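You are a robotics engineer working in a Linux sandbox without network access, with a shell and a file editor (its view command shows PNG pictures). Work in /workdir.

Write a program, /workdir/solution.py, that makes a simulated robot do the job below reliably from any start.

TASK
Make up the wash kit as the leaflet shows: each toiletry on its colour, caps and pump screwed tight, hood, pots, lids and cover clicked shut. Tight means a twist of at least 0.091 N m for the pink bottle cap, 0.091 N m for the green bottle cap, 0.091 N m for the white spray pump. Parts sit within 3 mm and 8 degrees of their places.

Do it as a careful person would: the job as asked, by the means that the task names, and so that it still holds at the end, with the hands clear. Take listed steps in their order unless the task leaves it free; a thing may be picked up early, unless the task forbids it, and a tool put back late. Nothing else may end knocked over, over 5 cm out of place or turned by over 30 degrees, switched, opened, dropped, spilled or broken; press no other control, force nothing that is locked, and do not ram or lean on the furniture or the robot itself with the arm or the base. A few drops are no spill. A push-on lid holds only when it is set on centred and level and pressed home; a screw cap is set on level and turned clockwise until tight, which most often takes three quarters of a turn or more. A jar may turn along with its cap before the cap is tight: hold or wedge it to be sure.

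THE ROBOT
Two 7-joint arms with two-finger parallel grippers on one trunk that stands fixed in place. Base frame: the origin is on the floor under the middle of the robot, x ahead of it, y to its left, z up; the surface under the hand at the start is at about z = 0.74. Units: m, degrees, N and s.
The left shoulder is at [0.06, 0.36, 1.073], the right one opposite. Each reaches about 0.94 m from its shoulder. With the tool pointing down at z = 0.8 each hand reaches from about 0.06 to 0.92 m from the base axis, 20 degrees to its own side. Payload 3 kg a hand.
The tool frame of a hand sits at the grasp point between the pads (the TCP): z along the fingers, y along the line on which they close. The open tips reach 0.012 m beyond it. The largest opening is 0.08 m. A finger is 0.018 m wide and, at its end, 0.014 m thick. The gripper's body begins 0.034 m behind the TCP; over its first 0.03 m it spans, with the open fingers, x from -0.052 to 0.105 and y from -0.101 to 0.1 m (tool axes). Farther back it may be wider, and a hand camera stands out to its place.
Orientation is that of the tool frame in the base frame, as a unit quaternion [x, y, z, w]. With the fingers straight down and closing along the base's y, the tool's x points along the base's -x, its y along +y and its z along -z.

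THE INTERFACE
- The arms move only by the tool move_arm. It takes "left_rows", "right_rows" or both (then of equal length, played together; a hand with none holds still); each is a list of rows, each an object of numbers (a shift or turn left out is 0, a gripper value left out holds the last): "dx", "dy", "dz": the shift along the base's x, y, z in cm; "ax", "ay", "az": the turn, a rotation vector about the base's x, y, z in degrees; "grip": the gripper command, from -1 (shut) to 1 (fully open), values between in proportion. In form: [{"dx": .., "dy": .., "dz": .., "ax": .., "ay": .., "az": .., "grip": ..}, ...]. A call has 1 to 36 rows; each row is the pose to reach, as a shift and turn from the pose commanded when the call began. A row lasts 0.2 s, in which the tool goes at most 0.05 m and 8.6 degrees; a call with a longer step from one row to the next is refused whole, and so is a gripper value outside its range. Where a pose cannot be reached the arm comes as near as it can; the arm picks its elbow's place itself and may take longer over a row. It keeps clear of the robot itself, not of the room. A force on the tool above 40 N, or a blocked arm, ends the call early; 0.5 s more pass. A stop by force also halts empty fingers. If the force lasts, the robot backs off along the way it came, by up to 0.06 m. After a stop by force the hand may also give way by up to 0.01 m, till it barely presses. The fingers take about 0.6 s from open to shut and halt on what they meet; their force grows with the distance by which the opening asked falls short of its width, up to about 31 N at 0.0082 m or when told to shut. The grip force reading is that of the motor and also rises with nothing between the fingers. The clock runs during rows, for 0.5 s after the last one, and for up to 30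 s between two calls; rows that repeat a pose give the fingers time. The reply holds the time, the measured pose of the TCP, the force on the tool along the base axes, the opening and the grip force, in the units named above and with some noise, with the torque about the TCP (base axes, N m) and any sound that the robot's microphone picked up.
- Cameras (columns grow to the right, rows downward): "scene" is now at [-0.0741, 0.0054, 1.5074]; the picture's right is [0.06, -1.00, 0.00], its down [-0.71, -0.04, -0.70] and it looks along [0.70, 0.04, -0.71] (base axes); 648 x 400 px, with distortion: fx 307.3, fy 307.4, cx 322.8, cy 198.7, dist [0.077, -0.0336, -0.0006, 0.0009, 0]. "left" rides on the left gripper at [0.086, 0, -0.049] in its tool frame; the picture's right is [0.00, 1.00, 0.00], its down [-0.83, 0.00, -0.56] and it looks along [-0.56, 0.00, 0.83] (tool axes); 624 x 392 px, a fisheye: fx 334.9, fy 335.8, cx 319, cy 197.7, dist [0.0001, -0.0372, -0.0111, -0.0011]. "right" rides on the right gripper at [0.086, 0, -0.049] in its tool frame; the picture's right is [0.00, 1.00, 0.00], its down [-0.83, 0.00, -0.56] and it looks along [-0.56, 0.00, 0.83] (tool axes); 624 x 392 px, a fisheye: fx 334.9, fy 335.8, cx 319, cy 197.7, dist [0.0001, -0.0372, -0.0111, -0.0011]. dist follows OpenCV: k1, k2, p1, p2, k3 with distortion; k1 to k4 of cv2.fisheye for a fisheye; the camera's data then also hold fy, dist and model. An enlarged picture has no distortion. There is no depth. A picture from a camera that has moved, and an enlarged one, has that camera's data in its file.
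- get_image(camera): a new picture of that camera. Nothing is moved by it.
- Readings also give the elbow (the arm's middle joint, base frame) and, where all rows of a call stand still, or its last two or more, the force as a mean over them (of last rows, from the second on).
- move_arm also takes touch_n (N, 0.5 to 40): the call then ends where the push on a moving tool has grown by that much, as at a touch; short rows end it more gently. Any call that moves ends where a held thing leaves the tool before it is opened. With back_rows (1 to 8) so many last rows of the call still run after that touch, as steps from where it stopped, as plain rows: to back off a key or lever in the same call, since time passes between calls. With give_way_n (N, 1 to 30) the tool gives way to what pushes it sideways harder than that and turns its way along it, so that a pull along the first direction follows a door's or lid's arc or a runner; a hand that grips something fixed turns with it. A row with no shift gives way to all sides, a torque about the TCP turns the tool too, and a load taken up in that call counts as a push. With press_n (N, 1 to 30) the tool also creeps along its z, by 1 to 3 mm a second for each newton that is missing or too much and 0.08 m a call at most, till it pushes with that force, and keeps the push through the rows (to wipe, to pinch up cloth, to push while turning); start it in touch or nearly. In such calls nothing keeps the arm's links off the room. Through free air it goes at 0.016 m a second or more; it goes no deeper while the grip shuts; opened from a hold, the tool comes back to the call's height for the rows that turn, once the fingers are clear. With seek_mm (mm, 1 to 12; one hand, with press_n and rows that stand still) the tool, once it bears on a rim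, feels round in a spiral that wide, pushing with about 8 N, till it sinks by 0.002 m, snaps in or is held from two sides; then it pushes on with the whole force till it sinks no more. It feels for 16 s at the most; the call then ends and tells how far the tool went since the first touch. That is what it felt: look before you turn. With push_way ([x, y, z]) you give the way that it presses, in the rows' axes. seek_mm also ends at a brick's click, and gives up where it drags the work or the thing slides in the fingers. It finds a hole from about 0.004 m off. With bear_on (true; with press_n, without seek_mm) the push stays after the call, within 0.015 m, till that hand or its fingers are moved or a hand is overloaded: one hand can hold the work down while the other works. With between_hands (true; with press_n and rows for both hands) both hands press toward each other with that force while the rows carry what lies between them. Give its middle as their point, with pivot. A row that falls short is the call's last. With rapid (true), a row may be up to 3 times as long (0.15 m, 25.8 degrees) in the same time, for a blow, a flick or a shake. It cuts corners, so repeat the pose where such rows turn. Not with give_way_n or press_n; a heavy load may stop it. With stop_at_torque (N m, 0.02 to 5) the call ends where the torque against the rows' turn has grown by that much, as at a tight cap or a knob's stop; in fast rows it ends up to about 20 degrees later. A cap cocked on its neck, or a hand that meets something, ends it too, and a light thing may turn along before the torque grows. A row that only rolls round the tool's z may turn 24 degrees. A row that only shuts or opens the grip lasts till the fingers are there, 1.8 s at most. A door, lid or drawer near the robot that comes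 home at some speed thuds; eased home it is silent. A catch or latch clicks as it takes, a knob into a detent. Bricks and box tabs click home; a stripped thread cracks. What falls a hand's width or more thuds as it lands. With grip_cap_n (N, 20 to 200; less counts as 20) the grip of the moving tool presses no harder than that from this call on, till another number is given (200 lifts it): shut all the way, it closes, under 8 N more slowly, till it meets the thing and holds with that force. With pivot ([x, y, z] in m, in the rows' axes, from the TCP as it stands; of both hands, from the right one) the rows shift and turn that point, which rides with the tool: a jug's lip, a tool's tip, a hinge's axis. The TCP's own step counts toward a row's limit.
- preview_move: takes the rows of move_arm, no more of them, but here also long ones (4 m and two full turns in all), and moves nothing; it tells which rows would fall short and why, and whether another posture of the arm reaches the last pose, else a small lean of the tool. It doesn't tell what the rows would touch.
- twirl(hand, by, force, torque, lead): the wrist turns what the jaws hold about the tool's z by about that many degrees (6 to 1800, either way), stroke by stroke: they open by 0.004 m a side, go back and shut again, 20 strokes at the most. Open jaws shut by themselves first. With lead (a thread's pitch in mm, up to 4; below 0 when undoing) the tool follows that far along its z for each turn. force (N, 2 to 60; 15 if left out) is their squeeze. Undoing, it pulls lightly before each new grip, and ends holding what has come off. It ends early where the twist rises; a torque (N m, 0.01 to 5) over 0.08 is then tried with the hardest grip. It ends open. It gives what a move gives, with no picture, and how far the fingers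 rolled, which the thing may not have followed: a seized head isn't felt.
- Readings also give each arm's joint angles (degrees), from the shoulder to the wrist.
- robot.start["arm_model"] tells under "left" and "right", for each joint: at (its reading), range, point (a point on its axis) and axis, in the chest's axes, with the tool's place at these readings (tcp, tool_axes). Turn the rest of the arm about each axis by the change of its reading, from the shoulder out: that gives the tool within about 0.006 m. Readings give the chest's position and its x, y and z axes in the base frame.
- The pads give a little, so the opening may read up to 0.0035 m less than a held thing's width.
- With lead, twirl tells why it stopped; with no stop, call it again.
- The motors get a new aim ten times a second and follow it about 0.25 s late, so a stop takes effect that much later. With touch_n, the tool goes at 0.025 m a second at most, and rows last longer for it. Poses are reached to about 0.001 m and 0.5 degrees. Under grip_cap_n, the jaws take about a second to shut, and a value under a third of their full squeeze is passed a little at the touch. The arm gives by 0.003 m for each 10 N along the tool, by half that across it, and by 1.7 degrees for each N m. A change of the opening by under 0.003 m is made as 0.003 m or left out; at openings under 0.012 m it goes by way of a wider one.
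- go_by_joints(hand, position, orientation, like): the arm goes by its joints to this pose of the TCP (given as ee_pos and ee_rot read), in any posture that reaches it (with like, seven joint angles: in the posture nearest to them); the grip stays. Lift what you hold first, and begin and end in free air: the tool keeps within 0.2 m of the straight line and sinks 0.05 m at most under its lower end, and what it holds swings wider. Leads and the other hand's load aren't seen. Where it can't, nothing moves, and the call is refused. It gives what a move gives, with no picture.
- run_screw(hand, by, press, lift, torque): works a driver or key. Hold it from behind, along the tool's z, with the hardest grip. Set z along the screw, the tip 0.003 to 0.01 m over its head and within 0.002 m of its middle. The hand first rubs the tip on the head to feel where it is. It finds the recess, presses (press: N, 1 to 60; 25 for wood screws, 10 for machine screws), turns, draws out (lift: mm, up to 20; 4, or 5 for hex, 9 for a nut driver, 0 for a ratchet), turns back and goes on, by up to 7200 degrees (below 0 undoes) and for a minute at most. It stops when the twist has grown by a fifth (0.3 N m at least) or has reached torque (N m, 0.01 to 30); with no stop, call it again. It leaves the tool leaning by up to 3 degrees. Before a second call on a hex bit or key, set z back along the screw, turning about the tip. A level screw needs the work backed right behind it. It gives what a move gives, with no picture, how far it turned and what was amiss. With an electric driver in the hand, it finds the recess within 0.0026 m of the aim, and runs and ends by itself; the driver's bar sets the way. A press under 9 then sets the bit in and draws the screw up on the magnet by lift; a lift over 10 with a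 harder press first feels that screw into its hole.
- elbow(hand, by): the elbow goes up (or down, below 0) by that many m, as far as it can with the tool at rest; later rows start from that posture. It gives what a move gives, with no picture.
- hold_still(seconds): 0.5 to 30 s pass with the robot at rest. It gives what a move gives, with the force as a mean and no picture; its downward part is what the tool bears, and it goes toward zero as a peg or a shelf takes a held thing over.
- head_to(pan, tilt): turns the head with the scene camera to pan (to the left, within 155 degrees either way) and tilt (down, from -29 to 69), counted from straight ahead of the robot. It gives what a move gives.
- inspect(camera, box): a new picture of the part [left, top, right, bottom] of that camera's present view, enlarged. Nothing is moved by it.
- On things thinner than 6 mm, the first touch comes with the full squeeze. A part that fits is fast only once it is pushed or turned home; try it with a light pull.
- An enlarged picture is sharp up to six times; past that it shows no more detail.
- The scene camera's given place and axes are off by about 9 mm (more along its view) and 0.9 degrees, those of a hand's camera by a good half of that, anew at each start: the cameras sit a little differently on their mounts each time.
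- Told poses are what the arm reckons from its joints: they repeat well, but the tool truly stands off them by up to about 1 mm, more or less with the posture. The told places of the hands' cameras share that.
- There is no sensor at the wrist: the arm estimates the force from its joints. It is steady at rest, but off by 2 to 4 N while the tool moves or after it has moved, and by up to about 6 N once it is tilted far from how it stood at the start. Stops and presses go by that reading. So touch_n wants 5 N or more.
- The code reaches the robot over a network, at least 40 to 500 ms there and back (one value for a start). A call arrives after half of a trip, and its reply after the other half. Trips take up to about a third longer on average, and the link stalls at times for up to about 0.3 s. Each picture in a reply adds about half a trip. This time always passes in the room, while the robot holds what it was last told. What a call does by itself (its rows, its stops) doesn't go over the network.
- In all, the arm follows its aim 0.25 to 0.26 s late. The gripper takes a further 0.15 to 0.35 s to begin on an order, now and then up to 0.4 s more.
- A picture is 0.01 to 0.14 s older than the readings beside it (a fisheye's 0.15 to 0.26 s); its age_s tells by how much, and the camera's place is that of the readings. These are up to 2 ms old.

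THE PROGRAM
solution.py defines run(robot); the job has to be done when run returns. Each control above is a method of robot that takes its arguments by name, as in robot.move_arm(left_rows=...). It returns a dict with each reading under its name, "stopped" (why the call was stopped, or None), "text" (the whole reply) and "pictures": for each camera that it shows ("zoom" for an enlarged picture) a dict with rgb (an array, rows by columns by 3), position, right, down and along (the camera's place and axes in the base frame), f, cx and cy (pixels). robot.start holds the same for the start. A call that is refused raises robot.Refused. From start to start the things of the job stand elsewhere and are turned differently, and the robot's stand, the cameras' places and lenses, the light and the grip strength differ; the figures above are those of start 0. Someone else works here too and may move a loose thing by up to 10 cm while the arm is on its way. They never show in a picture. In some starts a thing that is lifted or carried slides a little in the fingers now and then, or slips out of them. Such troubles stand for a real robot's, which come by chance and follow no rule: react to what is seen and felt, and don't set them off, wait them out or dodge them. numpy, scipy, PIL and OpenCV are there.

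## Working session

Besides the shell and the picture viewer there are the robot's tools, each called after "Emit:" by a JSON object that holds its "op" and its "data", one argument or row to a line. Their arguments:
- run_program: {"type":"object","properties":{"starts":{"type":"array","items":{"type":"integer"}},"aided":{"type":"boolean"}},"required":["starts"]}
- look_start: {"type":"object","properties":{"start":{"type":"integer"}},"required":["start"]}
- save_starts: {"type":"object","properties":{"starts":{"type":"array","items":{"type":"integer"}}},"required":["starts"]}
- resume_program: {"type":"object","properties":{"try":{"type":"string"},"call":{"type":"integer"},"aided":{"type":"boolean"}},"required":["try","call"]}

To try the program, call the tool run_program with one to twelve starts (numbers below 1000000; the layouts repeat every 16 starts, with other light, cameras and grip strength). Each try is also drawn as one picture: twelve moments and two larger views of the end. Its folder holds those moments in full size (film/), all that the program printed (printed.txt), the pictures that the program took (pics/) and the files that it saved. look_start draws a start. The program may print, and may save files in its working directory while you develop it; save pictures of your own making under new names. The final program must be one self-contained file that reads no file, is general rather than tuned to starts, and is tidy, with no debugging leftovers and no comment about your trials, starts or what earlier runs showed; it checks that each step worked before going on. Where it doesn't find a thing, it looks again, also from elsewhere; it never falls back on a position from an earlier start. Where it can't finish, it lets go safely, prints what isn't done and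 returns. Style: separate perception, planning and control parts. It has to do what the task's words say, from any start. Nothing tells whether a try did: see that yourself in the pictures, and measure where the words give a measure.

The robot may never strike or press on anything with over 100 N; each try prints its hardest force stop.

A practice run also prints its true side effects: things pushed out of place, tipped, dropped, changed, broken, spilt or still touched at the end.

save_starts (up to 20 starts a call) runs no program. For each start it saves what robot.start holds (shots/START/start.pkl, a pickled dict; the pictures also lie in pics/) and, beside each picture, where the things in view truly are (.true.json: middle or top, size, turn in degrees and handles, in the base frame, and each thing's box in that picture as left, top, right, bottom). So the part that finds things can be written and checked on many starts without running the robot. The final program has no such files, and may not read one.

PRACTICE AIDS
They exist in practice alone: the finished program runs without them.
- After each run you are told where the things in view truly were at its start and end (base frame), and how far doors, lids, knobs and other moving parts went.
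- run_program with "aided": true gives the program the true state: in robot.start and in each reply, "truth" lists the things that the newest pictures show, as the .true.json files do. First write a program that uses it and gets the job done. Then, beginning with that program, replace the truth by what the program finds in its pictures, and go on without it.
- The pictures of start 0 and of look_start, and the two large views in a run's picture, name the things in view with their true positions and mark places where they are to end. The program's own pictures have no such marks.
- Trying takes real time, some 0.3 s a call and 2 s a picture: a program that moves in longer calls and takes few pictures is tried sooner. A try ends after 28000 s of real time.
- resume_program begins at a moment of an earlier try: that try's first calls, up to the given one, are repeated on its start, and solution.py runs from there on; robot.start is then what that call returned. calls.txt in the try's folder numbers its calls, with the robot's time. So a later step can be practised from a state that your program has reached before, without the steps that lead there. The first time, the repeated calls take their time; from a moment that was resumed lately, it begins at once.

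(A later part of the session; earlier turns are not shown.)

Emit:
{"op": "run_program", "data": {
  "starts": [1]
}}

```text
start 1: the program ran to its end; ended at 206 s after 105 calls; force stops 0; side effects: none; picture: runs/016_start1/film.png
truly, at the start (base frame, m): grey wash case middle [0.697, -0.019, 0.752], turned -86.0 degrees; long divider middle [0.896, 0.296, 0.757], turned -93.0 degrees; short divider middle [0.856, 0.298, 0.757], turned -93.0 degrees; short divider middle [0.816, 0.3, 0.757], turned -93.0 degrees; pink travel bottle middle [0.802, 0.049, 0.777], turned -90.0 degrees; white bottle nozzle middle [0.677, -0.212, 0.756], turned -84.0 degrees; green travel bottle middle [0.831, 0.147, 0.777], turned -74.0 degrees; white bottle nozzle middle [0.684, -0.269, 0.756], turned -84.0 degrees; blue spray bottle middle [0.726, 0.236, 0.777], turned -83.0 degrees; orange cream pot middle [0.636, 0.144, 0.753], turned -81.0 degrees; yellow soap holder middle [0.558, 0.181, 0.748], turned -90.0 degrees; small soap cake middle [0.67, 0.232, 0.75], turned -96.0 degrees; small black tube middle [0.715, 0.45, 0.784], turned -74.0 degrees; pink bottle cap middle [0.585, -0.107, 0.752], turned -128.0 degrees; green bottle cap middle [0.566, -0.177, 0.752], turned -75.0 degrees; white spray pump middle [0.692, -0.347, 0.795], turned -84.0 degrees
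truly, at the end (base frame, m): grey wash case middle [0.67, 0.0, 0.752], turned -90.0 degrees; long divider middle [0.67, 0.001, 0.754], turned -90.0 degrees; short divider middle [0.801, 0.3, 0.757], turned -93.0 degrees; short divider middle [0.761, 0.303, 0.757], turned -93.0 degrees; pink travel bottle middle [0.802, 0.049, 0.777], turned -90.0 degrees; white bottle nozzle middle [0.677, -0.212, 0.756], turned -84.0 degrees; green travel bottle middle [0.831, 0.147, 0.777], turned -74.0 degrees; white bottle nozzle middle [0.684, -0.269, 0.756], turned -84.0 degrees; blue spray bottle middle [0.72, 0.149, 0.778], turned -83.0 degrees; orange cream pot middle [0.636, 0.144, 0.753], turned -81.0 degrees; yellow soap holder middle [0.558, 0.181, 0.748], turned -90.0 degrees; small soap cake middle [0.67, 0.232, 0.75], turned -96.0 degrees; small black tube middle [0.715, 0.45, 0.784], turned -74.0 degrees; pink bottle cap middle [0.585, -0.107, 0.752], turned -128.0 degrees; green bottle cap middle [0.566, -0.177, 0.752], turned -75.0 degrees; white spray pump middle [0.692, -0.347, 0.795], turned -84.0 degrees
739.0 y-90.0 t0.0) 0.77 moved [-0.2 -0.4 -0.3]
#60   plan blue bottle take [-15.0 0.0 -0.0] put [-15.0 0.0 -0.0] at [0.0 0.0 76.5] drop 0.00
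#64   took blue bottle error [-0.4 0.4 -0.6] | w18.6 f[0.3 -0.7 1.0] tq[0.02 0.04 0.07] 
#66   in hand blue bottle 0.86 shift [-0.9 0.1 -0.4] [0.2 -1.0 0.0]
#68   over [-0.2 0.1 3.3] [-0.0 -0.3 -0.2]
#69   lowered [0.1 -0.5 -0.3] [-0.0 -0.3 -0.2] | w18.6 f[0.2 0.7 1.5] tq[-0.03 -0.03 -0.05] ['touch']
#71   plan case take [3.6 -0.0 0.0] put [0.0 -0.0 0.0] at [-80.5 -27.0 29.0] drop 0.00
#75   took case error [-0.1 0.5 -0.3] | w2.6 f[-0.7 0.4 1.5] tq[-0.03  0.08 -0.15] 
#76   dragged | w2.6 f[1.1 -0.5 2.4] tq[ 0.07  0.21 -0.06] 
#79   measured first short divider (815.8 300.7 746.9 y-93.0 t0.0) 0.77 moved [-0.0 0.0 -0.3]
#80   plan first short divider take [-93.0 -0.0 0.0] put [-93.0 -0.0 0.0] at [0.0 0.0 21.0] drop 0.00
#84   took first short divider error [-0.0 -0.5 0.1] | w3.5 f[1.0 0.5 1.9] tq[-0.07  0.06  0.  ] 
#85   dragged | w3.5 f[0.3 0.4 0.4] tq[ 0.04  0.08 -0.03] 
== step 1 done; resume 2 at call 86 cpu 1
#88   measured case (670.3 0.7 739.0 y-90.0 t0.4) 0.98 moved [-0.8 0.5 -0.2]
#90   measured long divider (841.1 298.8 747.0 y-93.2 t0.0) 0.66 moved [0.6 0.1 -0.2]
#91   plan long divider take [-93.2 0.0 0.0] put [-90.0 0.3 0.1] at [0.0 0.0 21.0] drop 0.00
#95   took long divider error [0.0 -0.1 -0.5] | w3.0 f[-0.1 0.6 1.1] tq[-0.04 -0.02 -0.06] 
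#97   in hand long divider 1.00 shift [-3.1 -1.1 4.3] [1.8 -5.7 -0.9]
#101   over [-0.0 0.1 23.1] [-0.2 -0.0 0.2]
#102   lowered [0.3 0.2 -0.2] [-0.1 0.0 0.2] | w3.0 f[1.2 0.6 1.6] tq[-0.06  0.13 -0.05] ['touch']
== step 2 done; resume 3 at call 103 cpu 0
#105   measured first short divider (760.4 304.0 746.9 y-93.1 t0.0) 0.78 moved [-0.8 -0.5 -0.3]
Traceback (most recent call last):
  File "solution.py", line 1365, in run
    try: step()
         ~~~~^^
  File "solution.py", line 1301, in <lambda>
    lambda: self.shift_rack(self.rack_home),
            ~~~~~~~~~~~~~~~^^^^^^^^^^^^^^^^
  File "solution.py", line 1283, in shift_rack
    self.drag(arm, nearest, change @ start, [Hold(4, ((0, 0, 8),), (0, 180), (0, 15, -15))])
    ~~~~~~~~~^^^^^^^^^^^^^^^^^^^^^^^^^^^^^^^^^^^^^^^^^^^^^^^^^^^^^^^^^^^^^^^^^^^^^^^^^^^^^^^
  File "solution.py", line 1228, in drag
    way = self.plan(arm, name, goal, holds, 360)
  File "solution.py", line 1193, in plan
    raise Trouble(f"there is no way to take the {name}")
<run_path>.Trouble: there is no way to take the first short divider
```

```bash
cd /workdir; ls -la src dev; wc -l src/*.py; cat mk.sh build.sh
```

```text
dev:
total 104
drwxr-xr-x 2 agent agent 4096 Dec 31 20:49 .
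drwxr-xr-x 9 agent agent 4096 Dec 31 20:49 ..
-rw-r--r-- 1 agent agent  405 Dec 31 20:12 cal1.pkl
-rw-r--r-- 1 agent agent 3326 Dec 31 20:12 calx.py
-rw-r--r-- 1 agent agent  823 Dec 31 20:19 col.py
-rw-r--r-- 1 agent agent  712 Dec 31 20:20 col2.py
-rw-r--r-- 1 agent agent 3456 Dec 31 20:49 devrun.py
-rw-r--r-- 1 agent agent 1758 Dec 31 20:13 geo1.py
-rw-r--r-- 1 agent agent 2327 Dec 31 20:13 geo2.py
-rw-r--r-- 1 agent agent 2514 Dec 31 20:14 geo3.py
-rw-r--r-- 1 agent agent 1974 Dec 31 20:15 geo4.py
-rw-r--r-- 1 agent agent 4479 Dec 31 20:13 geox.py
-rw-r--r-- 1 agent agent  204 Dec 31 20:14 h.pkl
-rw-r--r-- 1 agent agent 1031 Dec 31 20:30 lay.py
-rw-r--r-- 1 agent agent 1492 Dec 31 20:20 leaf.py
-rw-r--r-- 1 agent agent 2757 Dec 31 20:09 lib0.py
-rw-r--r-- 1 agent agent  580 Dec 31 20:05 mont.py
-rw-r--r-- 1 agent agent 1658 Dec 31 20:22 t1.py
-rw-r--r-- 1 agent agent 1597 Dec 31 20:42 t2.py
-rw-r--r-- 1 agent agent 1893 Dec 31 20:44 t3.py
-rw-r--r-- 1 agent agent  746 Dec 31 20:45 t4.py
-rw-r--r-- 1 agent agent  991 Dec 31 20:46 t5.py
-rw-r--r-- 1 agent agent 1096 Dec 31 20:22 tp.py
-rw-r--r-- 1 agent agent  282 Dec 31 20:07 truth.py
-rw-r--r-- 1 agent agent 1208 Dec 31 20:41 x1.py

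src:
total 84
drwxr-xr-x 2 agent agent  4096 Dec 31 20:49 .
drwxr-xr-x 9 agent agent  4096 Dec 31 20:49 ..
-rw-r--r-- 1 agent agent  2284 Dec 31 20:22 0_head.py
-rw-r--r-- 1 agent agent  6391 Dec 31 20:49 1_parts.py
-rw-r--r-- 1 agent agent 19072 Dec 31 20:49 2_perception.py
-rw-r--r-- 1 agent agent 15172 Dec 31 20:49 3_planning.py
-rw-r--r-- 1 agent agent  4706 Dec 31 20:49 4_control.py
-rw-r--r-- 1 agent agent 16509 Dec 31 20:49 5_job.py
   84 src/0_head.py
  128 src/1_parts.py
  376 src/2_perception.py
  321 src/3_planning.py
   95 src/4_control.py
  300 src/5_job.py
 1304 total
#!/bin/bash
# mk.sh LAST [checkpoint] [extra file]
cd /workdir; cat src/[0-9]*.py dev/devrun.py $3 > solution.py
if [ -n "$2" ]; then echo "RESUME='/workdir/$2'" >> solution.py; else echo "RESUME=None" >> solution.py; fi
echo "LAST=$1" >> solution.py; python3 -m py_compile solution.py
#!/bin/bash
# build.sh [extra dev file]: concatenates src into solution.py
cd /workdir; cat src/[0-9]*.py "$@" > solution.py; python3 -m py_compile solution.py
```

```bash
cd /workdir; cat src/0_head.py src/1_parts.py
```

```text
"""Makes up the travel wash kit in the leaflet's order, with two arms and their hand cameras.

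Lengths are in mm, angles in degrees; a pose is a 4 x 4 matrix in the base frame.
The parts: geometry, the kit's shapes, perception, planning, control, and the job itself.
"""
import itertools
from dataclasses import dataclass

import cv2
import numpy as np
from scipy.ndimage import gaussian_filter1d, maximum_filter1d, uniform_filter1d
from scipy.optimize import least_squares
from scipy.spatial.transform import Rotation


class Trouble(Exception):
    """A step did not work out."""


# ======================================================================================
# Geometry
# ======================================================================================

def turn(axes, angles):
    return Rotation.from_euler(axes, angles, degrees=True).as_matrix()


def make_pose(place=(0, 0, 0), rotation=np.eye(3)):
    pose = np.eye(4)
    pose[:3, :3], pose[:3, 3] = rotation, place
    return pose


def upright(x=0.0, y=0.0, z=0.0, yaw=0.0):
    return make_pose((x, y, z), turn("z", yaw))


def twist(vector):
    """The pose that shifts by vector[:3] and turns by the rotation vector vector[3:]."""
    return make_pose(vector[:3], Rotation.from_rotvec(vector[3:6], degrees=True).as_matrix())


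def apply(pose, points):
    return np.asarray(points, float) @ pose[:3, :3].T + pose[:3, 3]


def inverse(pose):
    return make_pose(-pose[:3, 3] @ pose[:3, :3], pose[:3, :3].T)


def raised(pose, height):
    return upright(z=height) @ pose


def yaw_of(pose):
    return np.degrees(np.arctan2(pose[1, 0] - pose[0, 1], pose[0, 0] + pose[1, 1]))


def tilt_of(pose):
    return np.degrees(np.arccos(np.clip(pose[2, 2], -1, 1)))


def wrap(angle, period=360):
    return (angle + period / 2) % period - period / 2


def distance(a, b):
    return np.linalg.norm(a[:3, 3] - b[:3, 3])


def offset(a, b):
    """How far apart two poses are, seen from above."""
    return np.linalg.norm(a[:2, 3] - b[:2, 3])


def turn_between(a, b):
    """The rotation vector, in base axes, that takes pose a to pose b."""
    return Rotation.from_matrix(b[:3, :3] @ a[:3, :3].T).as_rotvec(degrees=True)


def ramp(value, zero, one):
    return np.clip((value - zero) / (one - zero), 0, 1)


# ======================================================================================
# The kit: each shape stands on its own z = 0, turned as in the case (x along the rows)
# ======================================================================================

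NOMINAL_TABLE = 740.0
FLOOR, RIM, LEDGE = 4.0, 24.0, 13.4
DOT_RADIUS = 14.95
CELLS = {"pink": (-54, 27), "green": (0, 27), "blue": (54, 27),
         "orange": (-54, -27), "yellow": (0, -27), "black": (54, -27)}
SQUARE = 5


def ring(z, a, b=None, power=2, centre=(0, 0)):
    """A level outline: an ellipse, or with a higher power a rounded square."""
    angle = np.linspace(0, 2 * np.pi, 48, endpoint=False)
    c, s = np.cos(angle), np.sin(angle)
    size = (abs(c) ** power + abs(s) ** power) ** (-1 / power)
    return np.c_[centre[0] + a * size * c, centre[1] + (b or a) * size * s, np.full(48, z)]


def rectangle(z, a, b, centre=(0, 0)):
    return np.array([(centre[0] + i * a, centre[1] + j * b, z) for i, j in ((1, 1), (-1, 1), (-1, -1), (1, -1))], float)


def lathe(*profile, power=2):
    """A convex piece from (z, half width[, half depth]) steps."""
    return np.array([ring(*step, power=power) for step in profile])


def block(z0, z1, a, b, centre=(0, 0)):
    return np.array([rectangle(z0, a, b, centre), rectangle(z1, a, b, centre)])


def frame_bars(z0, z1, a, b, thickness):
    h = thickness / 2
    return ([block(z0, z1, a, h, (0, s * (b - h))) for s in (1, -1)]
            + [block(z0, z1, h, b, (s * (a - h), 0)) for s in (1, -1)])


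def resample(loop, step):
    """Points at even steps round a closed line."""
    closed = np.vstack([loop, loop[:1]])
    run = np.r_[0, np.cumsum(np.linalg.norm(np.diff(closed, axis=0), axis=1))]
    at = np.linspace(0, run[-1], max(4, int(np.ceil(run[-1] / step))), endpoint=False)
    return np.stack([np.interp(at, run, closed[:, k]) for k in range(3)], axis=1)


def surface(pieces, step):
    """Points on the sides and tops of convex pieces."""
    loops = []
    for piece in pieces:
        rings = list(piece) + [0 * piece[-1] + piece[-1].mean(axis=0)]
        for low, high in zip(rings, rings[1:]):
            count = int(np.ceil(np.linalg.norm(high - low, axis=1).min() / step)) or 1
            loops += [low + (high - low) * k / count for k in range(count)]
    return np.vstack([resample(loop, step) for loop in loops])


class Shape:
    """pieces: convex pieces that show in the colour; rims: (loop, what is inside it), seen from above;
    others: pieces that only take up room; period: the turn after which it looks the same (0: round)."""

    def __init__(self, colour, period, pieces, rims=(), others=(), step=3.5):
        self.colour, self.period, self.pieces, self.rims = colour, period, list(pieces), list(rims)
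        self.points = surface(self.pieces + list(others), step)
        corners = np.vstack([p.reshape(-1, 3) for p in self.pieces] + [loop for loop, _ in self.rims])
        self.corners = corners
        self.middle = (corners.min(axis=0) + corners.max(axis=0)) / 2
        self.radius = np.linalg.norm(corners - self.middle, axis=1).max()
        self.height = self.points[:, 2].max()
        self.box = np.c_[self.points.min(axis=0), self.points.max(axis=0)].reshape(1, 6)


def bottle_shape(colour):
    return Shape(colour, 0, [lathe((0, 20), (56.5, 20), (62.5, 10)), lathe((62.5, 10), (73.9, 10), (74.7, 9.2))],
                 [(ring(74.7, 6.9), "hollow")])


def pot_shape(colour):
    return Shape(colour, 0, [lathe((0, 21.4), (20.3, 21.6)), lathe((20.3, 18.2), (25.4, 18.2), (26.2, 17.2))],
                 [(ring(26.2, 15.3), "hollow")])


def cap_shape(colour, radius, height, bevel):
    return Shape(colour, 0, [lathe((0, radius), (height - bevel, radius), (height, radius - bevel))])


def divider_shape(half_length):
    return Shape("blue", 180, [block(0, 18.8, half_length, 1.7)])


CASE = Shape("grey", 360, [],
             [(ring(FLOOR, DOT_RADIUS, centre=cell), colour) for colour, cell in CELLS.items()]
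             + [(rectangle(RIM - 0.2, 79.1, 52.05), "hollow")],
             frame_bars(0, RIM, 82, 55, 3) + frame_bars(11, LEDGE, 85.7, 58.6, 3.6))
LONG_DIVIDER, SHORT_DIVIDER = divider_shape(78.5), divider_shape(51.5)
NOZZLE = Shape("white", 0, [lathe((8.0, 10), (9.7, 10)), lathe((9.7, 4.6), (16.1, 2.9))],
               [(ring(16.2, 1.2), "hollow")], [lathe((0, 6.9), (8, 6.9))], step=2.5)
PUMP = Shape("white", 0, [lathe((53.5, 13.6), (68.4, 13.7)), lathe((68.4, 9), (73.7, 9)), lathe((73.7, 6.5), (86.2, 6.5))],
             others=[lathe((0, 2), (53.5, 2))])
HOLDER = Shape("yellow", 90, [lathe((0, 22.8), (8.3, 23), power=SQUARE),
                              lathe((8.3, 20.3), (14.8, 20.3), (15.5, 19.5), power=SQUARE)],
               [(ring(15.4, 17.4, power=SQUARE), "hollow")])
SOAP = Shape("soap", 90, [lathe((0, 13.4), (3, 16.4), (18.1, 16.4), (21.1, 13.4), power=SQUARE)])
SOAP_LID = Shape("yellow", 90, [lathe((0, 23.1), (19.3, 23.2), (20.9, 21.6), power=SQUARE)])
TUBE = Shape("black", 180, [lathe((37, 13.1, 12.2), (52, 14.2, 9.7)), lathe((52, 14.2, 9.7), (68, 16.5, 5.7)),
                            lathe((68, 16.5, 5.7), (84, 19, 1))],
             others=[lathe((0, 16.5), (15, 14.5), (17, 13), (37, 13)), block(84, 89, 19, 1)])
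COVER = Shape("blue", 180, [block(98.3, 114.4, 29, 6.4)], others=[block(0, 98.3, 85.8, 58.9)], step=6)
RACK = Shape("wood", 360, [block(0, 8, 96, 58)], step=6)
STAND = Shape("wood", 360, [block(0, 8, 96, 26)], others=[lathe((8, 8), (65, 8)) + (67, 0, 0)], step=5)
RACK_PITCH = 40.0
LEAFLET_SLOPE = np.array([130.0, 0.0, 268.0])

SHAPES = {
    "long divider": LONG_DIVIDER, "first short divider": SHORT_DIVIDER, "second short divider": SHORT_DIVIDER,
    "pink bottle": bottle_shape("pink"), "green bottle": bottle_shape("green"), "blue bottle": bottle_shape("blue"),
    "first nozzle": NOZZLE, "second nozzle": NOZZLE, "pump": PUMP,
    "pink cap": cap_shape("pink", 13.7, 22.9, 1), "green cap": cap_shape("green", 13.7, 22.9, 1),
    "hood": cap_shape("blue", 11.8, 22.7, 0.8),
    "orange pot": pot_shape("orange"), "soap holder": HOLDER, "tube": TUBE,
    "soap": SOAP, "purple pot": pot_shape("purple"),
    "soap lid": SOAP_LID, "pot lid": cap_shape("purple", 21.7, 12.3, 1.7), "cover": COVER,
    "case": CASE, "rack": RACK, "stand": STAND,
}
RACK_HEIGHT = {LONG_DIVIDER: 8.0, SHORT_DIVIDER: 8.0, NOZZLE: 8.0, PUMP: 12.0}
```

```bash
cd /workdir; cat src/2_perception.py
```

```text
# ======================================================================================
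# Perception
# ======================================================================================

TABLE_TINT = np.array([1.05, 1.0, 0.86], np.float32)
HUES = {  # hue, its tolerance, least and greatest saturation
    "pink": (340, 20, 0.22, 1.1), "soap": (0, 26, 0.10, 0.36), "green": (120, 35, 0.22, 1.1),
    "blue": (210, 22, 0.26, 1.1), "purple": (275, 30, 0.16, 1.1),
    "orange": (26, 7.5, 0.58, 1.1), "yellow": (47, 8, 0.48, 1.1),
}


def likeness(rgb, colour):
    """0 to 1: how well pixels (balanced, table brightness near 1) show a colour."""
    hsv = cv2.cvtColor(np.ascontiguousarray(rgb, np.float32), cv2.COLOR_RGB2HSV)
    hue, saturation, value = hsv[..., 0], hsv[..., 1], hsv[..., 2]
    if colour == "black":
        return ramp(value, 0.42, 0.30) * ramp(saturation * value, 0.13, 0.08)
    if colour == "white":
        return ramp(saturation, 0.155, 0.115) * ramp(value, 0.5, 0.65)
    if colour == "paper":
        return ramp(saturation, 0.155, 0.125) * ramp(value, 0.8, 0.9)
    middle, tolerance, least, most = HUES[colour]
    return (ramp(abs(wrap(hue - middle)), 1.2 * tolerance, 0.8 * tolerance) * ramp(value, 0.04, 0.1)
            * ramp(saturation, 0.85 * least, 1.15 * least) * ramp(saturation, most + 0.05, most - 0.05))


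def told_pose(picture):
    axes = np.array([picture["right"], picture["down"], picture["along"]]).T
    return make_pose(1000 * np.array(picture["position"]), Rotation.from_matrix(axes).as_matrix())


class Camera:
    """A hand's camera, with what has been learnt of its mount, lens and colour cast."""

    def __init__(self, picture, tool):
        self.lens = picture
        self.told_mount = inverse(tool) @ told_pose(picture)
        self.mount_error, self.focus, self.gain = np.eye(4), 1.0, None

    @property
    def mount(self):
        return self.told_mount @ self.mount_error

    def balance(self, rgb):
        """Learns the colour cast from a picture that is mostly table."""
        pixels = rgb.reshape(-1, 3).astype(np.float32)
        table = pixels[(pixels.max(axis=1) < 248) & (pixels[:, 1] > 0.7 * np.median(pixels[:, 1]))
                       & (pixels[:, 2] < 0.95 * pixels[:, 1])]
        self.gain = TABLE_TINT / np.median(table / table[:, 1:2], axis=0)

    def box_round(self, tool, points):
        """The part of the fisheye picture that holds the points."""
        local = apply(inverse(tool @ self.mount), points)
        aside = np.hypot(local[:, 0], local[:, 1]) + 1e-9
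        angle = np.minimum(np.arctan2(aside, local[:, 2]), 1.0)
        bent = angle * np.polyval(list(self.lens["dist"])[::-1] + [1], angle ** 2)
        pixels = local[:, :2] * (self.lens["f"] * bent / aside)[:, None] + (self.lens["cx"], self.lens["cy"])
        size = np.array(self.lens["rgb"].shape[1::-1])
        low = np.clip(pixels.min(axis=0), 0, size - 60)
        high = np.clip(np.maximum(pixels.max(axis=0), low + 60), 0, size)
        return [int(v) for v in (*low, *high)]


class View:
    """An enlarged picture, which has no distortion."""

    def __init__(self, picture, camera):
        if camera.gain is None:
            camera.balance(picture["rgb"])
        self.picture, self.camera, self.told = picture, camera, told_pose(picture)
        image = cv2.GaussianBlur(picture["rgb"].astype(np.float32), (0, 0), 0.8) * camera.gain
        self.image = image / np.percentile(image[::4, ::4, 1], 80)
        self.size = np.array(image.shape[1::-1])
        self.centre = np.array([picture["cx"], picture["cy"]])

    @property
    def pose(self):
        return self.told @ self.camera.mount_error

    @property
    def focal(self):
        return self.picture["f"] * self.camera.focus

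    def project(self, points):
        local = apply(inverse(self.pose), points)
        return self.centre + self.focal * local[..., :2] / np.maximum(local[..., 2:], 5)

    def depth(self, points):
        return apply(inverse(self.pose), points)[..., 2]

    def scale(self, point):
        """Pixels for each mm at a point."""
        return self.focal / max(self.depth(point), 5)

    def on_level(self, pixel, z):
        eye = self.pose
        ray = eye[:3, :3] @ np.r_[(np.asarray(pixel) - self.centre) / self.focal, 1]
        return eye[:3, 3] + ray * (z - eye[2, 3]) / min(ray[2], -0.05)

    def holds(self, pixels, margin=0):
        return ((pixels >= margin) & (pixels < self.size - margin)).all(axis=-1)

    def sample(self, pixels):
        pixels = pixels.astype(np.float32)
        return cv2.remap(self.image, pixels[..., 0], pixels[..., 1], cv2.INTER_LINEAR, borderMode=cv2.BORDER_REPLICATE)

    def hidden(self, points, clutter):
        """Which of the points lie behind a cloud of other points."""
        if clutter is None or not len(points):
            return np.zeros(len(points), bool)
        cell = 2.5 * self.scale(points.mean(axis=0))
        nearest = np.full((self.size / cell).astype(int) + 1, 1e4, np.float32)
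        pixels, depth = self.project(clutter), self.depth(clutter)
        seen = self.holds(pixels) & (depth > 20)
        np.minimum.at(nearest, tuple((pixels[seen] / cell).astype(int).T), depth[seen])
        nearest = cv2.morphologyEx(nearest, cv2.MORPH_OPEN, np.ones((3, 3)))
        index = (np.clip(self.project(points), 0, self.size - 1) / cell).astype(int)
        return nearest[tuple(index.T)] < self.depth(points) - 4


@dataclass
class Edges:
    """Points on a shape's outline (in its own frame), and where a picture shows them."""
    points: np.ndarray
    normals: np.ndarray
    pixels: np.ndarray
    strength: np.ndarray

    def misfit(self, view, pose):
        """How far, in mm, each point lies outside its edge in the picture."""
        places = apply(pose, self.points)
        return ((view.project(places) - self.pixels) * self.normals).sum(axis=1) * view.depth(places) / view.focal


@dataclass
class Sighting:
    pose: np.ndarray
    support: float
    edges: Edges = None


def outline(view, shape, pose, clutter=None):
    """The points of a shape at which a picture should show edges, their outward normals, and what lies inside."""
    loops = []
    for piece in shape.pieces:
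        corners = piece.reshape(-1, 3)
        hull = cv2.convexHull(view.project(apply(pose, corners)).astype(np.float32), returnPoints=False)
        loops.append((corners[hull[:, 0]], shape.colour))
    hulls = [view.project(apply(pose, loop)).astype(np.float32) for loop, _ in loops]
    points, normals, kinds = [], [], []
    for k, (loop, kind) in enumerate(loops + shape.rims):
        length = np.linalg.norm(loop - np.roll(loop, 1, axis=0), axis=1).sum()
        local = resample(loop, min(shape.radius / 18, length / 16))
        pixels = view.project(apply(pose, local))
        way = np.roll(pixels, -1, axis=0) - np.roll(pixels, 1, axis=0)
        way *= np.sign(cv2.contourArea(pixels.astype(np.float32), True)) / (np.linalg.norm(way, axis=1)[:, None] + 1e-9)
        keep = view.holds(pixels, 4)
        for m, hull in enumerate(hulls if k < len(hulls) else []):
            if m != k:
                keep &= [cv2.pointPolygonTest(hull, tuple(pixel), True) < -1 for pixel in pixels]
        points.append(local[keep])
        normals.append(way[keep, ::-1] * (1, -1))
        kinds += [kind] * keep.sum()
    points, normals, kinds = np.vstack(points), np.vstack(normals), np.array(kinds)
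    seen = ~view.hidden(apply(pose, points), clutter)
    return points[seen], normals[seen], kinds[seen]


def edge_scores(view, pixels, normals, kinds, steps):
    """For steps along each normal: how much the picture there looks like the edge that is expected."""
    strips = view.sample(pixels[:, None] + steps[None, :, None] * normals[:, None])
    slope = gaussian_filter1d(strips, 2, axis=1, order=1) / (uniform_filter1d(strips.max(axis=2), 9, axis=1) + 0.15)[..., None]
    scores = np.linalg.norm(slope, axis=2)
    for kind in set(kinds):
        rows = kinds == kind
        if kind == "hollow":
            scores[rows] *= slope[rows].sum(axis=2) > 0
        else:
            like = uniform_filter1d(likeness(strips[rows], kind), 5, axis=1)
            scores[rows] *= np.roll(like, 6, axis=1) * (1 - 0.7 * np.roll(like, -6, axis=1))
    scores[:, :6] = scores[:, -6:] = 0
    return np.sqrt(scores / (scores + 0.04))


def match_edges(view, shape, pose, span, clutter=None, vote=False):
    """Finds the shape's edges within span mm; with vote, round the common shift that suits most of them."""
    points, normals, kinds = outline(view, shape, pose, clutter)
    if len(points) < 12:
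        return None
    pixels = view.project(apply(pose, points))
    reach = max(span * view.scale(apply(pose, shape.middle)), 2.0)
    steps = np.arange(-np.ceil(1.5 * reach) - 4, np.ceil(1.5 * reach) + 4.1, 0.5)
    scores = edge_scores(view, pixels, normals, kinds, steps)
    rows, expected = np.arange(len(points)), np.zeros(len(points))
    if vote:
        grid = np.linspace(-reach, reach, 21)
        shifts = np.array(list(itertools.product(grid, grid)))
        broad = maximum_filter1d(scores, int(reach / 3) | 1, axis=1)
        columns = np.rint(2 * (shifts @ normals.T - steps[0])).astype(int)
        votes = (broad[rows, columns] ** 2).sum(axis=1) * (1 - 0.05 * (shifts ** 2).sum(axis=1) / reach ** 2)
        expected, reach = normals @ shifts[votes.argmax()], max(reach / 3, 2.0)
    best = (scores * np.exp(-0.5 * ((steps - expected[:, None]) / reach) ** 4)).argmax(axis=1)
    return Edges(points, normals, pixels + steps[best, None] * normals, ramp(scores[rows, best], 0.15, 0.45))


def fit_shape(view, shape, guess, sigma, span, clutter=None, axes=np.eye(3)):
    """Refines a pose on a picture's edges. sigma tells how far it may shift and turn along the given axes."""
    about = make_pose(apply(guess, shape.middle), axes)
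    sigma = np.array(sigma, float)
    change = np.zeros(6)

    def moved(vector):
        return about @ twist(vector) @ inverse(about) @ guess

    fine = max(0.25, 1.0 / view.scale(about[:3, 3]))
    for k, width in enumerate((span, max(span / 3, 3 * fine), 3 * fine, 2 * fine)):
        edges = match_edges(view, shape, moved(change), width, clutter, vote=k == 0)
        if edges is None:
            return Sighting(guess, 0.0)
        for softness in (1.0, 0.5, 0.3, 0.3):
            misfit = edges.misfit(view, moved(change))
            slopes = np.stack([(edges.misfit(view, moved(change + 0.01 * e)) - misfit) / 0.01 for e in np.eye(6)], axis=1)
            weights = edges.strength / (1 + (misfit / (softness * width)) ** 2) ** 2 * 12 / len(misfit) / (0.4 * fine) ** 2
            normal = slopes.T @ (slopes * weights[:, None]) + np.diag(sigma ** -2)
            change -= np.linalg.solve(normal, slopes.T @ (weights * misfit) + change / sigma ** 2)
    close = abs(edges.misfit(view, moved(change))) < 1.6 * fine
    return Sighting(moved(change), float(np.mean(close * edges.strength)), edges)


def standing(shape, shift=10.0, height=0.3):
    """The sigma of a thing that stands on a known level."""
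    return shift, shift, height, 0.05, 0.05, 10.0 if shape.period else 0.01


def silhouette(view, shape, pose, shrink):
    """A template that rewards the shape's colour inside its outline and punishes it round about."""
    hulls = [cv2.convexHull(view.project(apply(pose, piece.reshape(-1, 3))).astype(np.float32))[:, 0] * shrink
             for piece in shape.pieces]
    corner = np.floor(np.vstack(hulls).min(axis=0)) - 5
    inside = np.zeros((np.vstack(hulls).max(axis=0) - corner + 6).astype(int)[::-1], np.uint8)
    for hull in hulls:
        cv2.fillConvexPoly(inside, np.rint(16 * (hull - corner)).astype(np.int32), 1, shift=4)
    border = cv2.dilate(inside, np.ones((9, 9))) - cv2.dilate(inside, np.ones((3, 3)))
    return (inside / inside.sum() - border / border.sum()).astype(np.float32), corner


def rough_places(view, shape, level, yaws):
    """Poses, best first, at which a standing shape covers a patch of its colour."""
    mask = likeness(view.image, shape.colour)
    _, _, stats, centres = cv2.connectedComponentsWithStats((mask > 0.5).astype(np.uint8))
    found = []
    for (left, top, width, height, area), centre in zip(stats[1:], centres[1:]):
        middle = view.on_level(centre, level + shape.middle[2])
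        extent = shape.radius * view.scale(middle)
        if area < max(12, 0.03 * extent ** 2) or view.depth(middle) > 900:
            continue
        shrink = min(1.0, max(24 / extent, 1.0 / view.scale(middle)))
        small = cv2.resize(mask, None, fx=shrink, fy=shrink, interpolation=cv2.INTER_AREA)
        options = []
        for yaw in yaws:
            pose = upright(*middle[:2], level, yaw)
            for _ in range(2):
                template, corner = silhouette(view, shape, pose, shrink)
                rim = np.array(template.shape[::-1])
                if rim.max() > 700:
                    break
                padded = cv2.copyMakeBorder(small, rim[1], rim[1], rim[0], rim[0], cv2.BORDER_CONSTANT)
                low = (np.array([left, top]) * shrink).astype(int)
                high = (np.array([left + width, top + height]) * shrink).astype(int) + 2 * rim
                response = cv2.matchTemplate(padded[low[1]:high[1], low[0]:high[0]], template, cv2.TM_CCORR)
                _, score, _, at = cv2.minMaxLoc(response)
                anchor = apply(pose, shape.middle)
                place = view.on_level(view.project(anchor) + (low + at - rim - corner) / shrink, anchor[2])
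                pose = upright(*(place - anchor)[:2]) @ pose
                if np.linalg.norm(place - anchor) < 0.3 * shape.radius:
                    options.append((score, pose))
                    break
        found += sorted(options, key=lambda option: -option[0])[:1]
    return [pose for score, pose in sorted(found, key=lambda option: -option[0]) if score > 0.3]


def detect(view, shape, level, clutter=None, most=4):
    """Sightings of a standing shape anywhere in a picture, best first."""
    yaws = np.arange(0, shape.period, 270 / shape.radius) - 90 - shape.period / 2 if shape.period else [-90]
    sightings = []
    for pose in rough_places(view, shape, level, yaws)[:most]:
        if view.holds(view.project(apply(pose, shape.corners))).mean() > 0.7:
            sightings.append(fit_shape(view, shape, pose, standing(shape), 4, clutter))
    return sorted(sightings, key=lambda sighting: -sighting.support)


def detect_case(view, level, slack=0.3):
    """The case, found by the pattern of its coloured dots."""
    dots = {}
    for colour in CELLS:
        _, _, stats, centres = cv2.connectedComponentsWithStats((likeness(view.image, colour) > 0.5).astype(np.uint8))
        places = [view.on_level(centre, level + FLOOR) for centre in centres[1:]]
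        dots[colour] = [place[:2] for place, area in zip(places, stats[1:, 4]) if 200 < area / view.scale(place) ** 2 < 1200]
    best, best_score = None, 3.0
    for first, second in itertools.combinations(CELLS, 2):
        for a, b in itertools.product(dots[first], dots[second]):
            u, v = b - a, np.subtract(CELLS[second], CELLS[first])
            yaw = np.degrees(np.arctan2(u[1], u[0]) - np.arctan2(v[1], v[0]))
            pose = upright(*(a + b) / 2, level, yaw) @ upright(*-np.add(CELLS[first], CELLS[second]) / 2)
            score = sum(max([ramp(np.linalg.norm(apply(pose, (*cell, 0))[:2] - dot), 15, 3) for dot in dots[colour]] + [0])
                        for colour, cell in CELLS.items())
            if score > best_score:
                best, best_score = pose, score
    if best is None:
        return None
    walls = apply(best, CASE.points)
    sigma = (10, 10, slack, 0.1 * slack, 0.1 * slack, 5)
    rough = fit_shape(view, CASE, best, sigma, 8, walls)
    return fit_shape(view, CASE, rough.pose, sigma, 2, apply(rough.pose, CASE.points))


def calibrate(camera, sightings, level, slack):
    """Adjusts a camera's mount and focus so that its views of the case agree. Returns the case's pose and the rest error."""
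    first = sightings[0][1].pose

    def misfits(values):
        camera.mount_error, camera.focus = twist(values[:6]), 1 + values[6] / 100
        case = upright(values[7], values[8], level + slack * values[9], values[10])
        return np.concatenate([s.edges.misfit(view, case) * s.edges.strength for view, s in sightings] + [values[[6, 9]]])

    values = np.r_[np.zeros(7), first[:2, 3], 0, yaw_of(first)]
    for softness in (3.0, 0.5, 0.2):
        values = least_squares(misfits, values, loss="soft_l1", f_scale=softness).x
    error = float(np.median(abs(misfits(values))))
    return upright(values[7], values[8], level + slack * values[9], values[10]), error


def confirm(views, shape, pose, clutter):
    """A pose as all the views that show it agree on it, and how well they bear it out."""
    sightings = []
    for view in views:
        corners = apply(pose, shape.corners)
        if (view.holds(view.project(corners)) & ~view.hidden(corners, clutter)).mean() > 0.75:
            sightings.append(fit_shape(view, shape, pose, standing(shape, 2), 3, clutter))
    if not sightings:
        return Sighting(pose, 0.0)
    best = max(sightings, key=lambda sighting: sighting.support)
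    return Sighting(best.pose, (sum(s.support for s in sightings) + 0.3) / (len(sightings) + 0.5))


def leaflet_points(views, level):
    """Points on the leaflet, which leans back behind the work: a large patch of paper white."""
    feet = {}
    for view in views:
        _, labels, stats, _ = cv2.connectedComponentsWithStats((likeness(view.image, "paper")[::4, ::4] > 0.5).astype(np.uint8))
        for label in np.flatnonzero(stats[1:, 4] > 250) + 1:
            places = np.array([view.on_level(4 * pixel[::-1], level) for pixel in np.argwhere(labels == label)])
            if places[:, 0].min() > 800:
                for x, y, _ in places:
                    feet[round(y / 10)] = min(feet.get(round(y / 10), x), x)
    rise = np.linspace(0, 1, 25)[:, None] * LEAFLET_SLOPE
    return np.vstack([np.zeros((0, 3))] + [(x, 10 * k, level) + rise for k, x in feet.items() if x < 1080])


def label_yaw(view, pose):
    """The yaw of a bottle, from the edges of its label; None if neither shows."""
    angles = np.arange(0, 360, 2.0)
    around = np.c_[np.cos(np.radians(angles)), np.sin(np.radians(angles)), 0 * angles]
    foot = pose[:3, 3]
    points = foot + 20 * around[None] + np.arange(26, 50, 2)[:, None, None] * (0, 0, 1)
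    saturation = cv2.cvtColor(view.sample(view.project(points)), cv2.COLOR_RGB2HSV)[..., 1]
    white = ramp(np.percentile(saturation, 35, axis=0), 0.3, 0.2)
    toward = view.pose[:3, 3] - foot
    seen = around[:, :2] @ toward[:2] / np.linalg.norm(toward[:2]) > 0.4
    if not 5 < white[seen].sum() < seen.sum() - 3:
        return None
    errors = [abs((abs(wrap(angles - centre)) < 52) - white)[seen].sum() for centre in np.arange(360)]
    return wrap(np.argmin(gaussian_filter1d(errors, 1.5, mode="wrap")) + 90.0)
```

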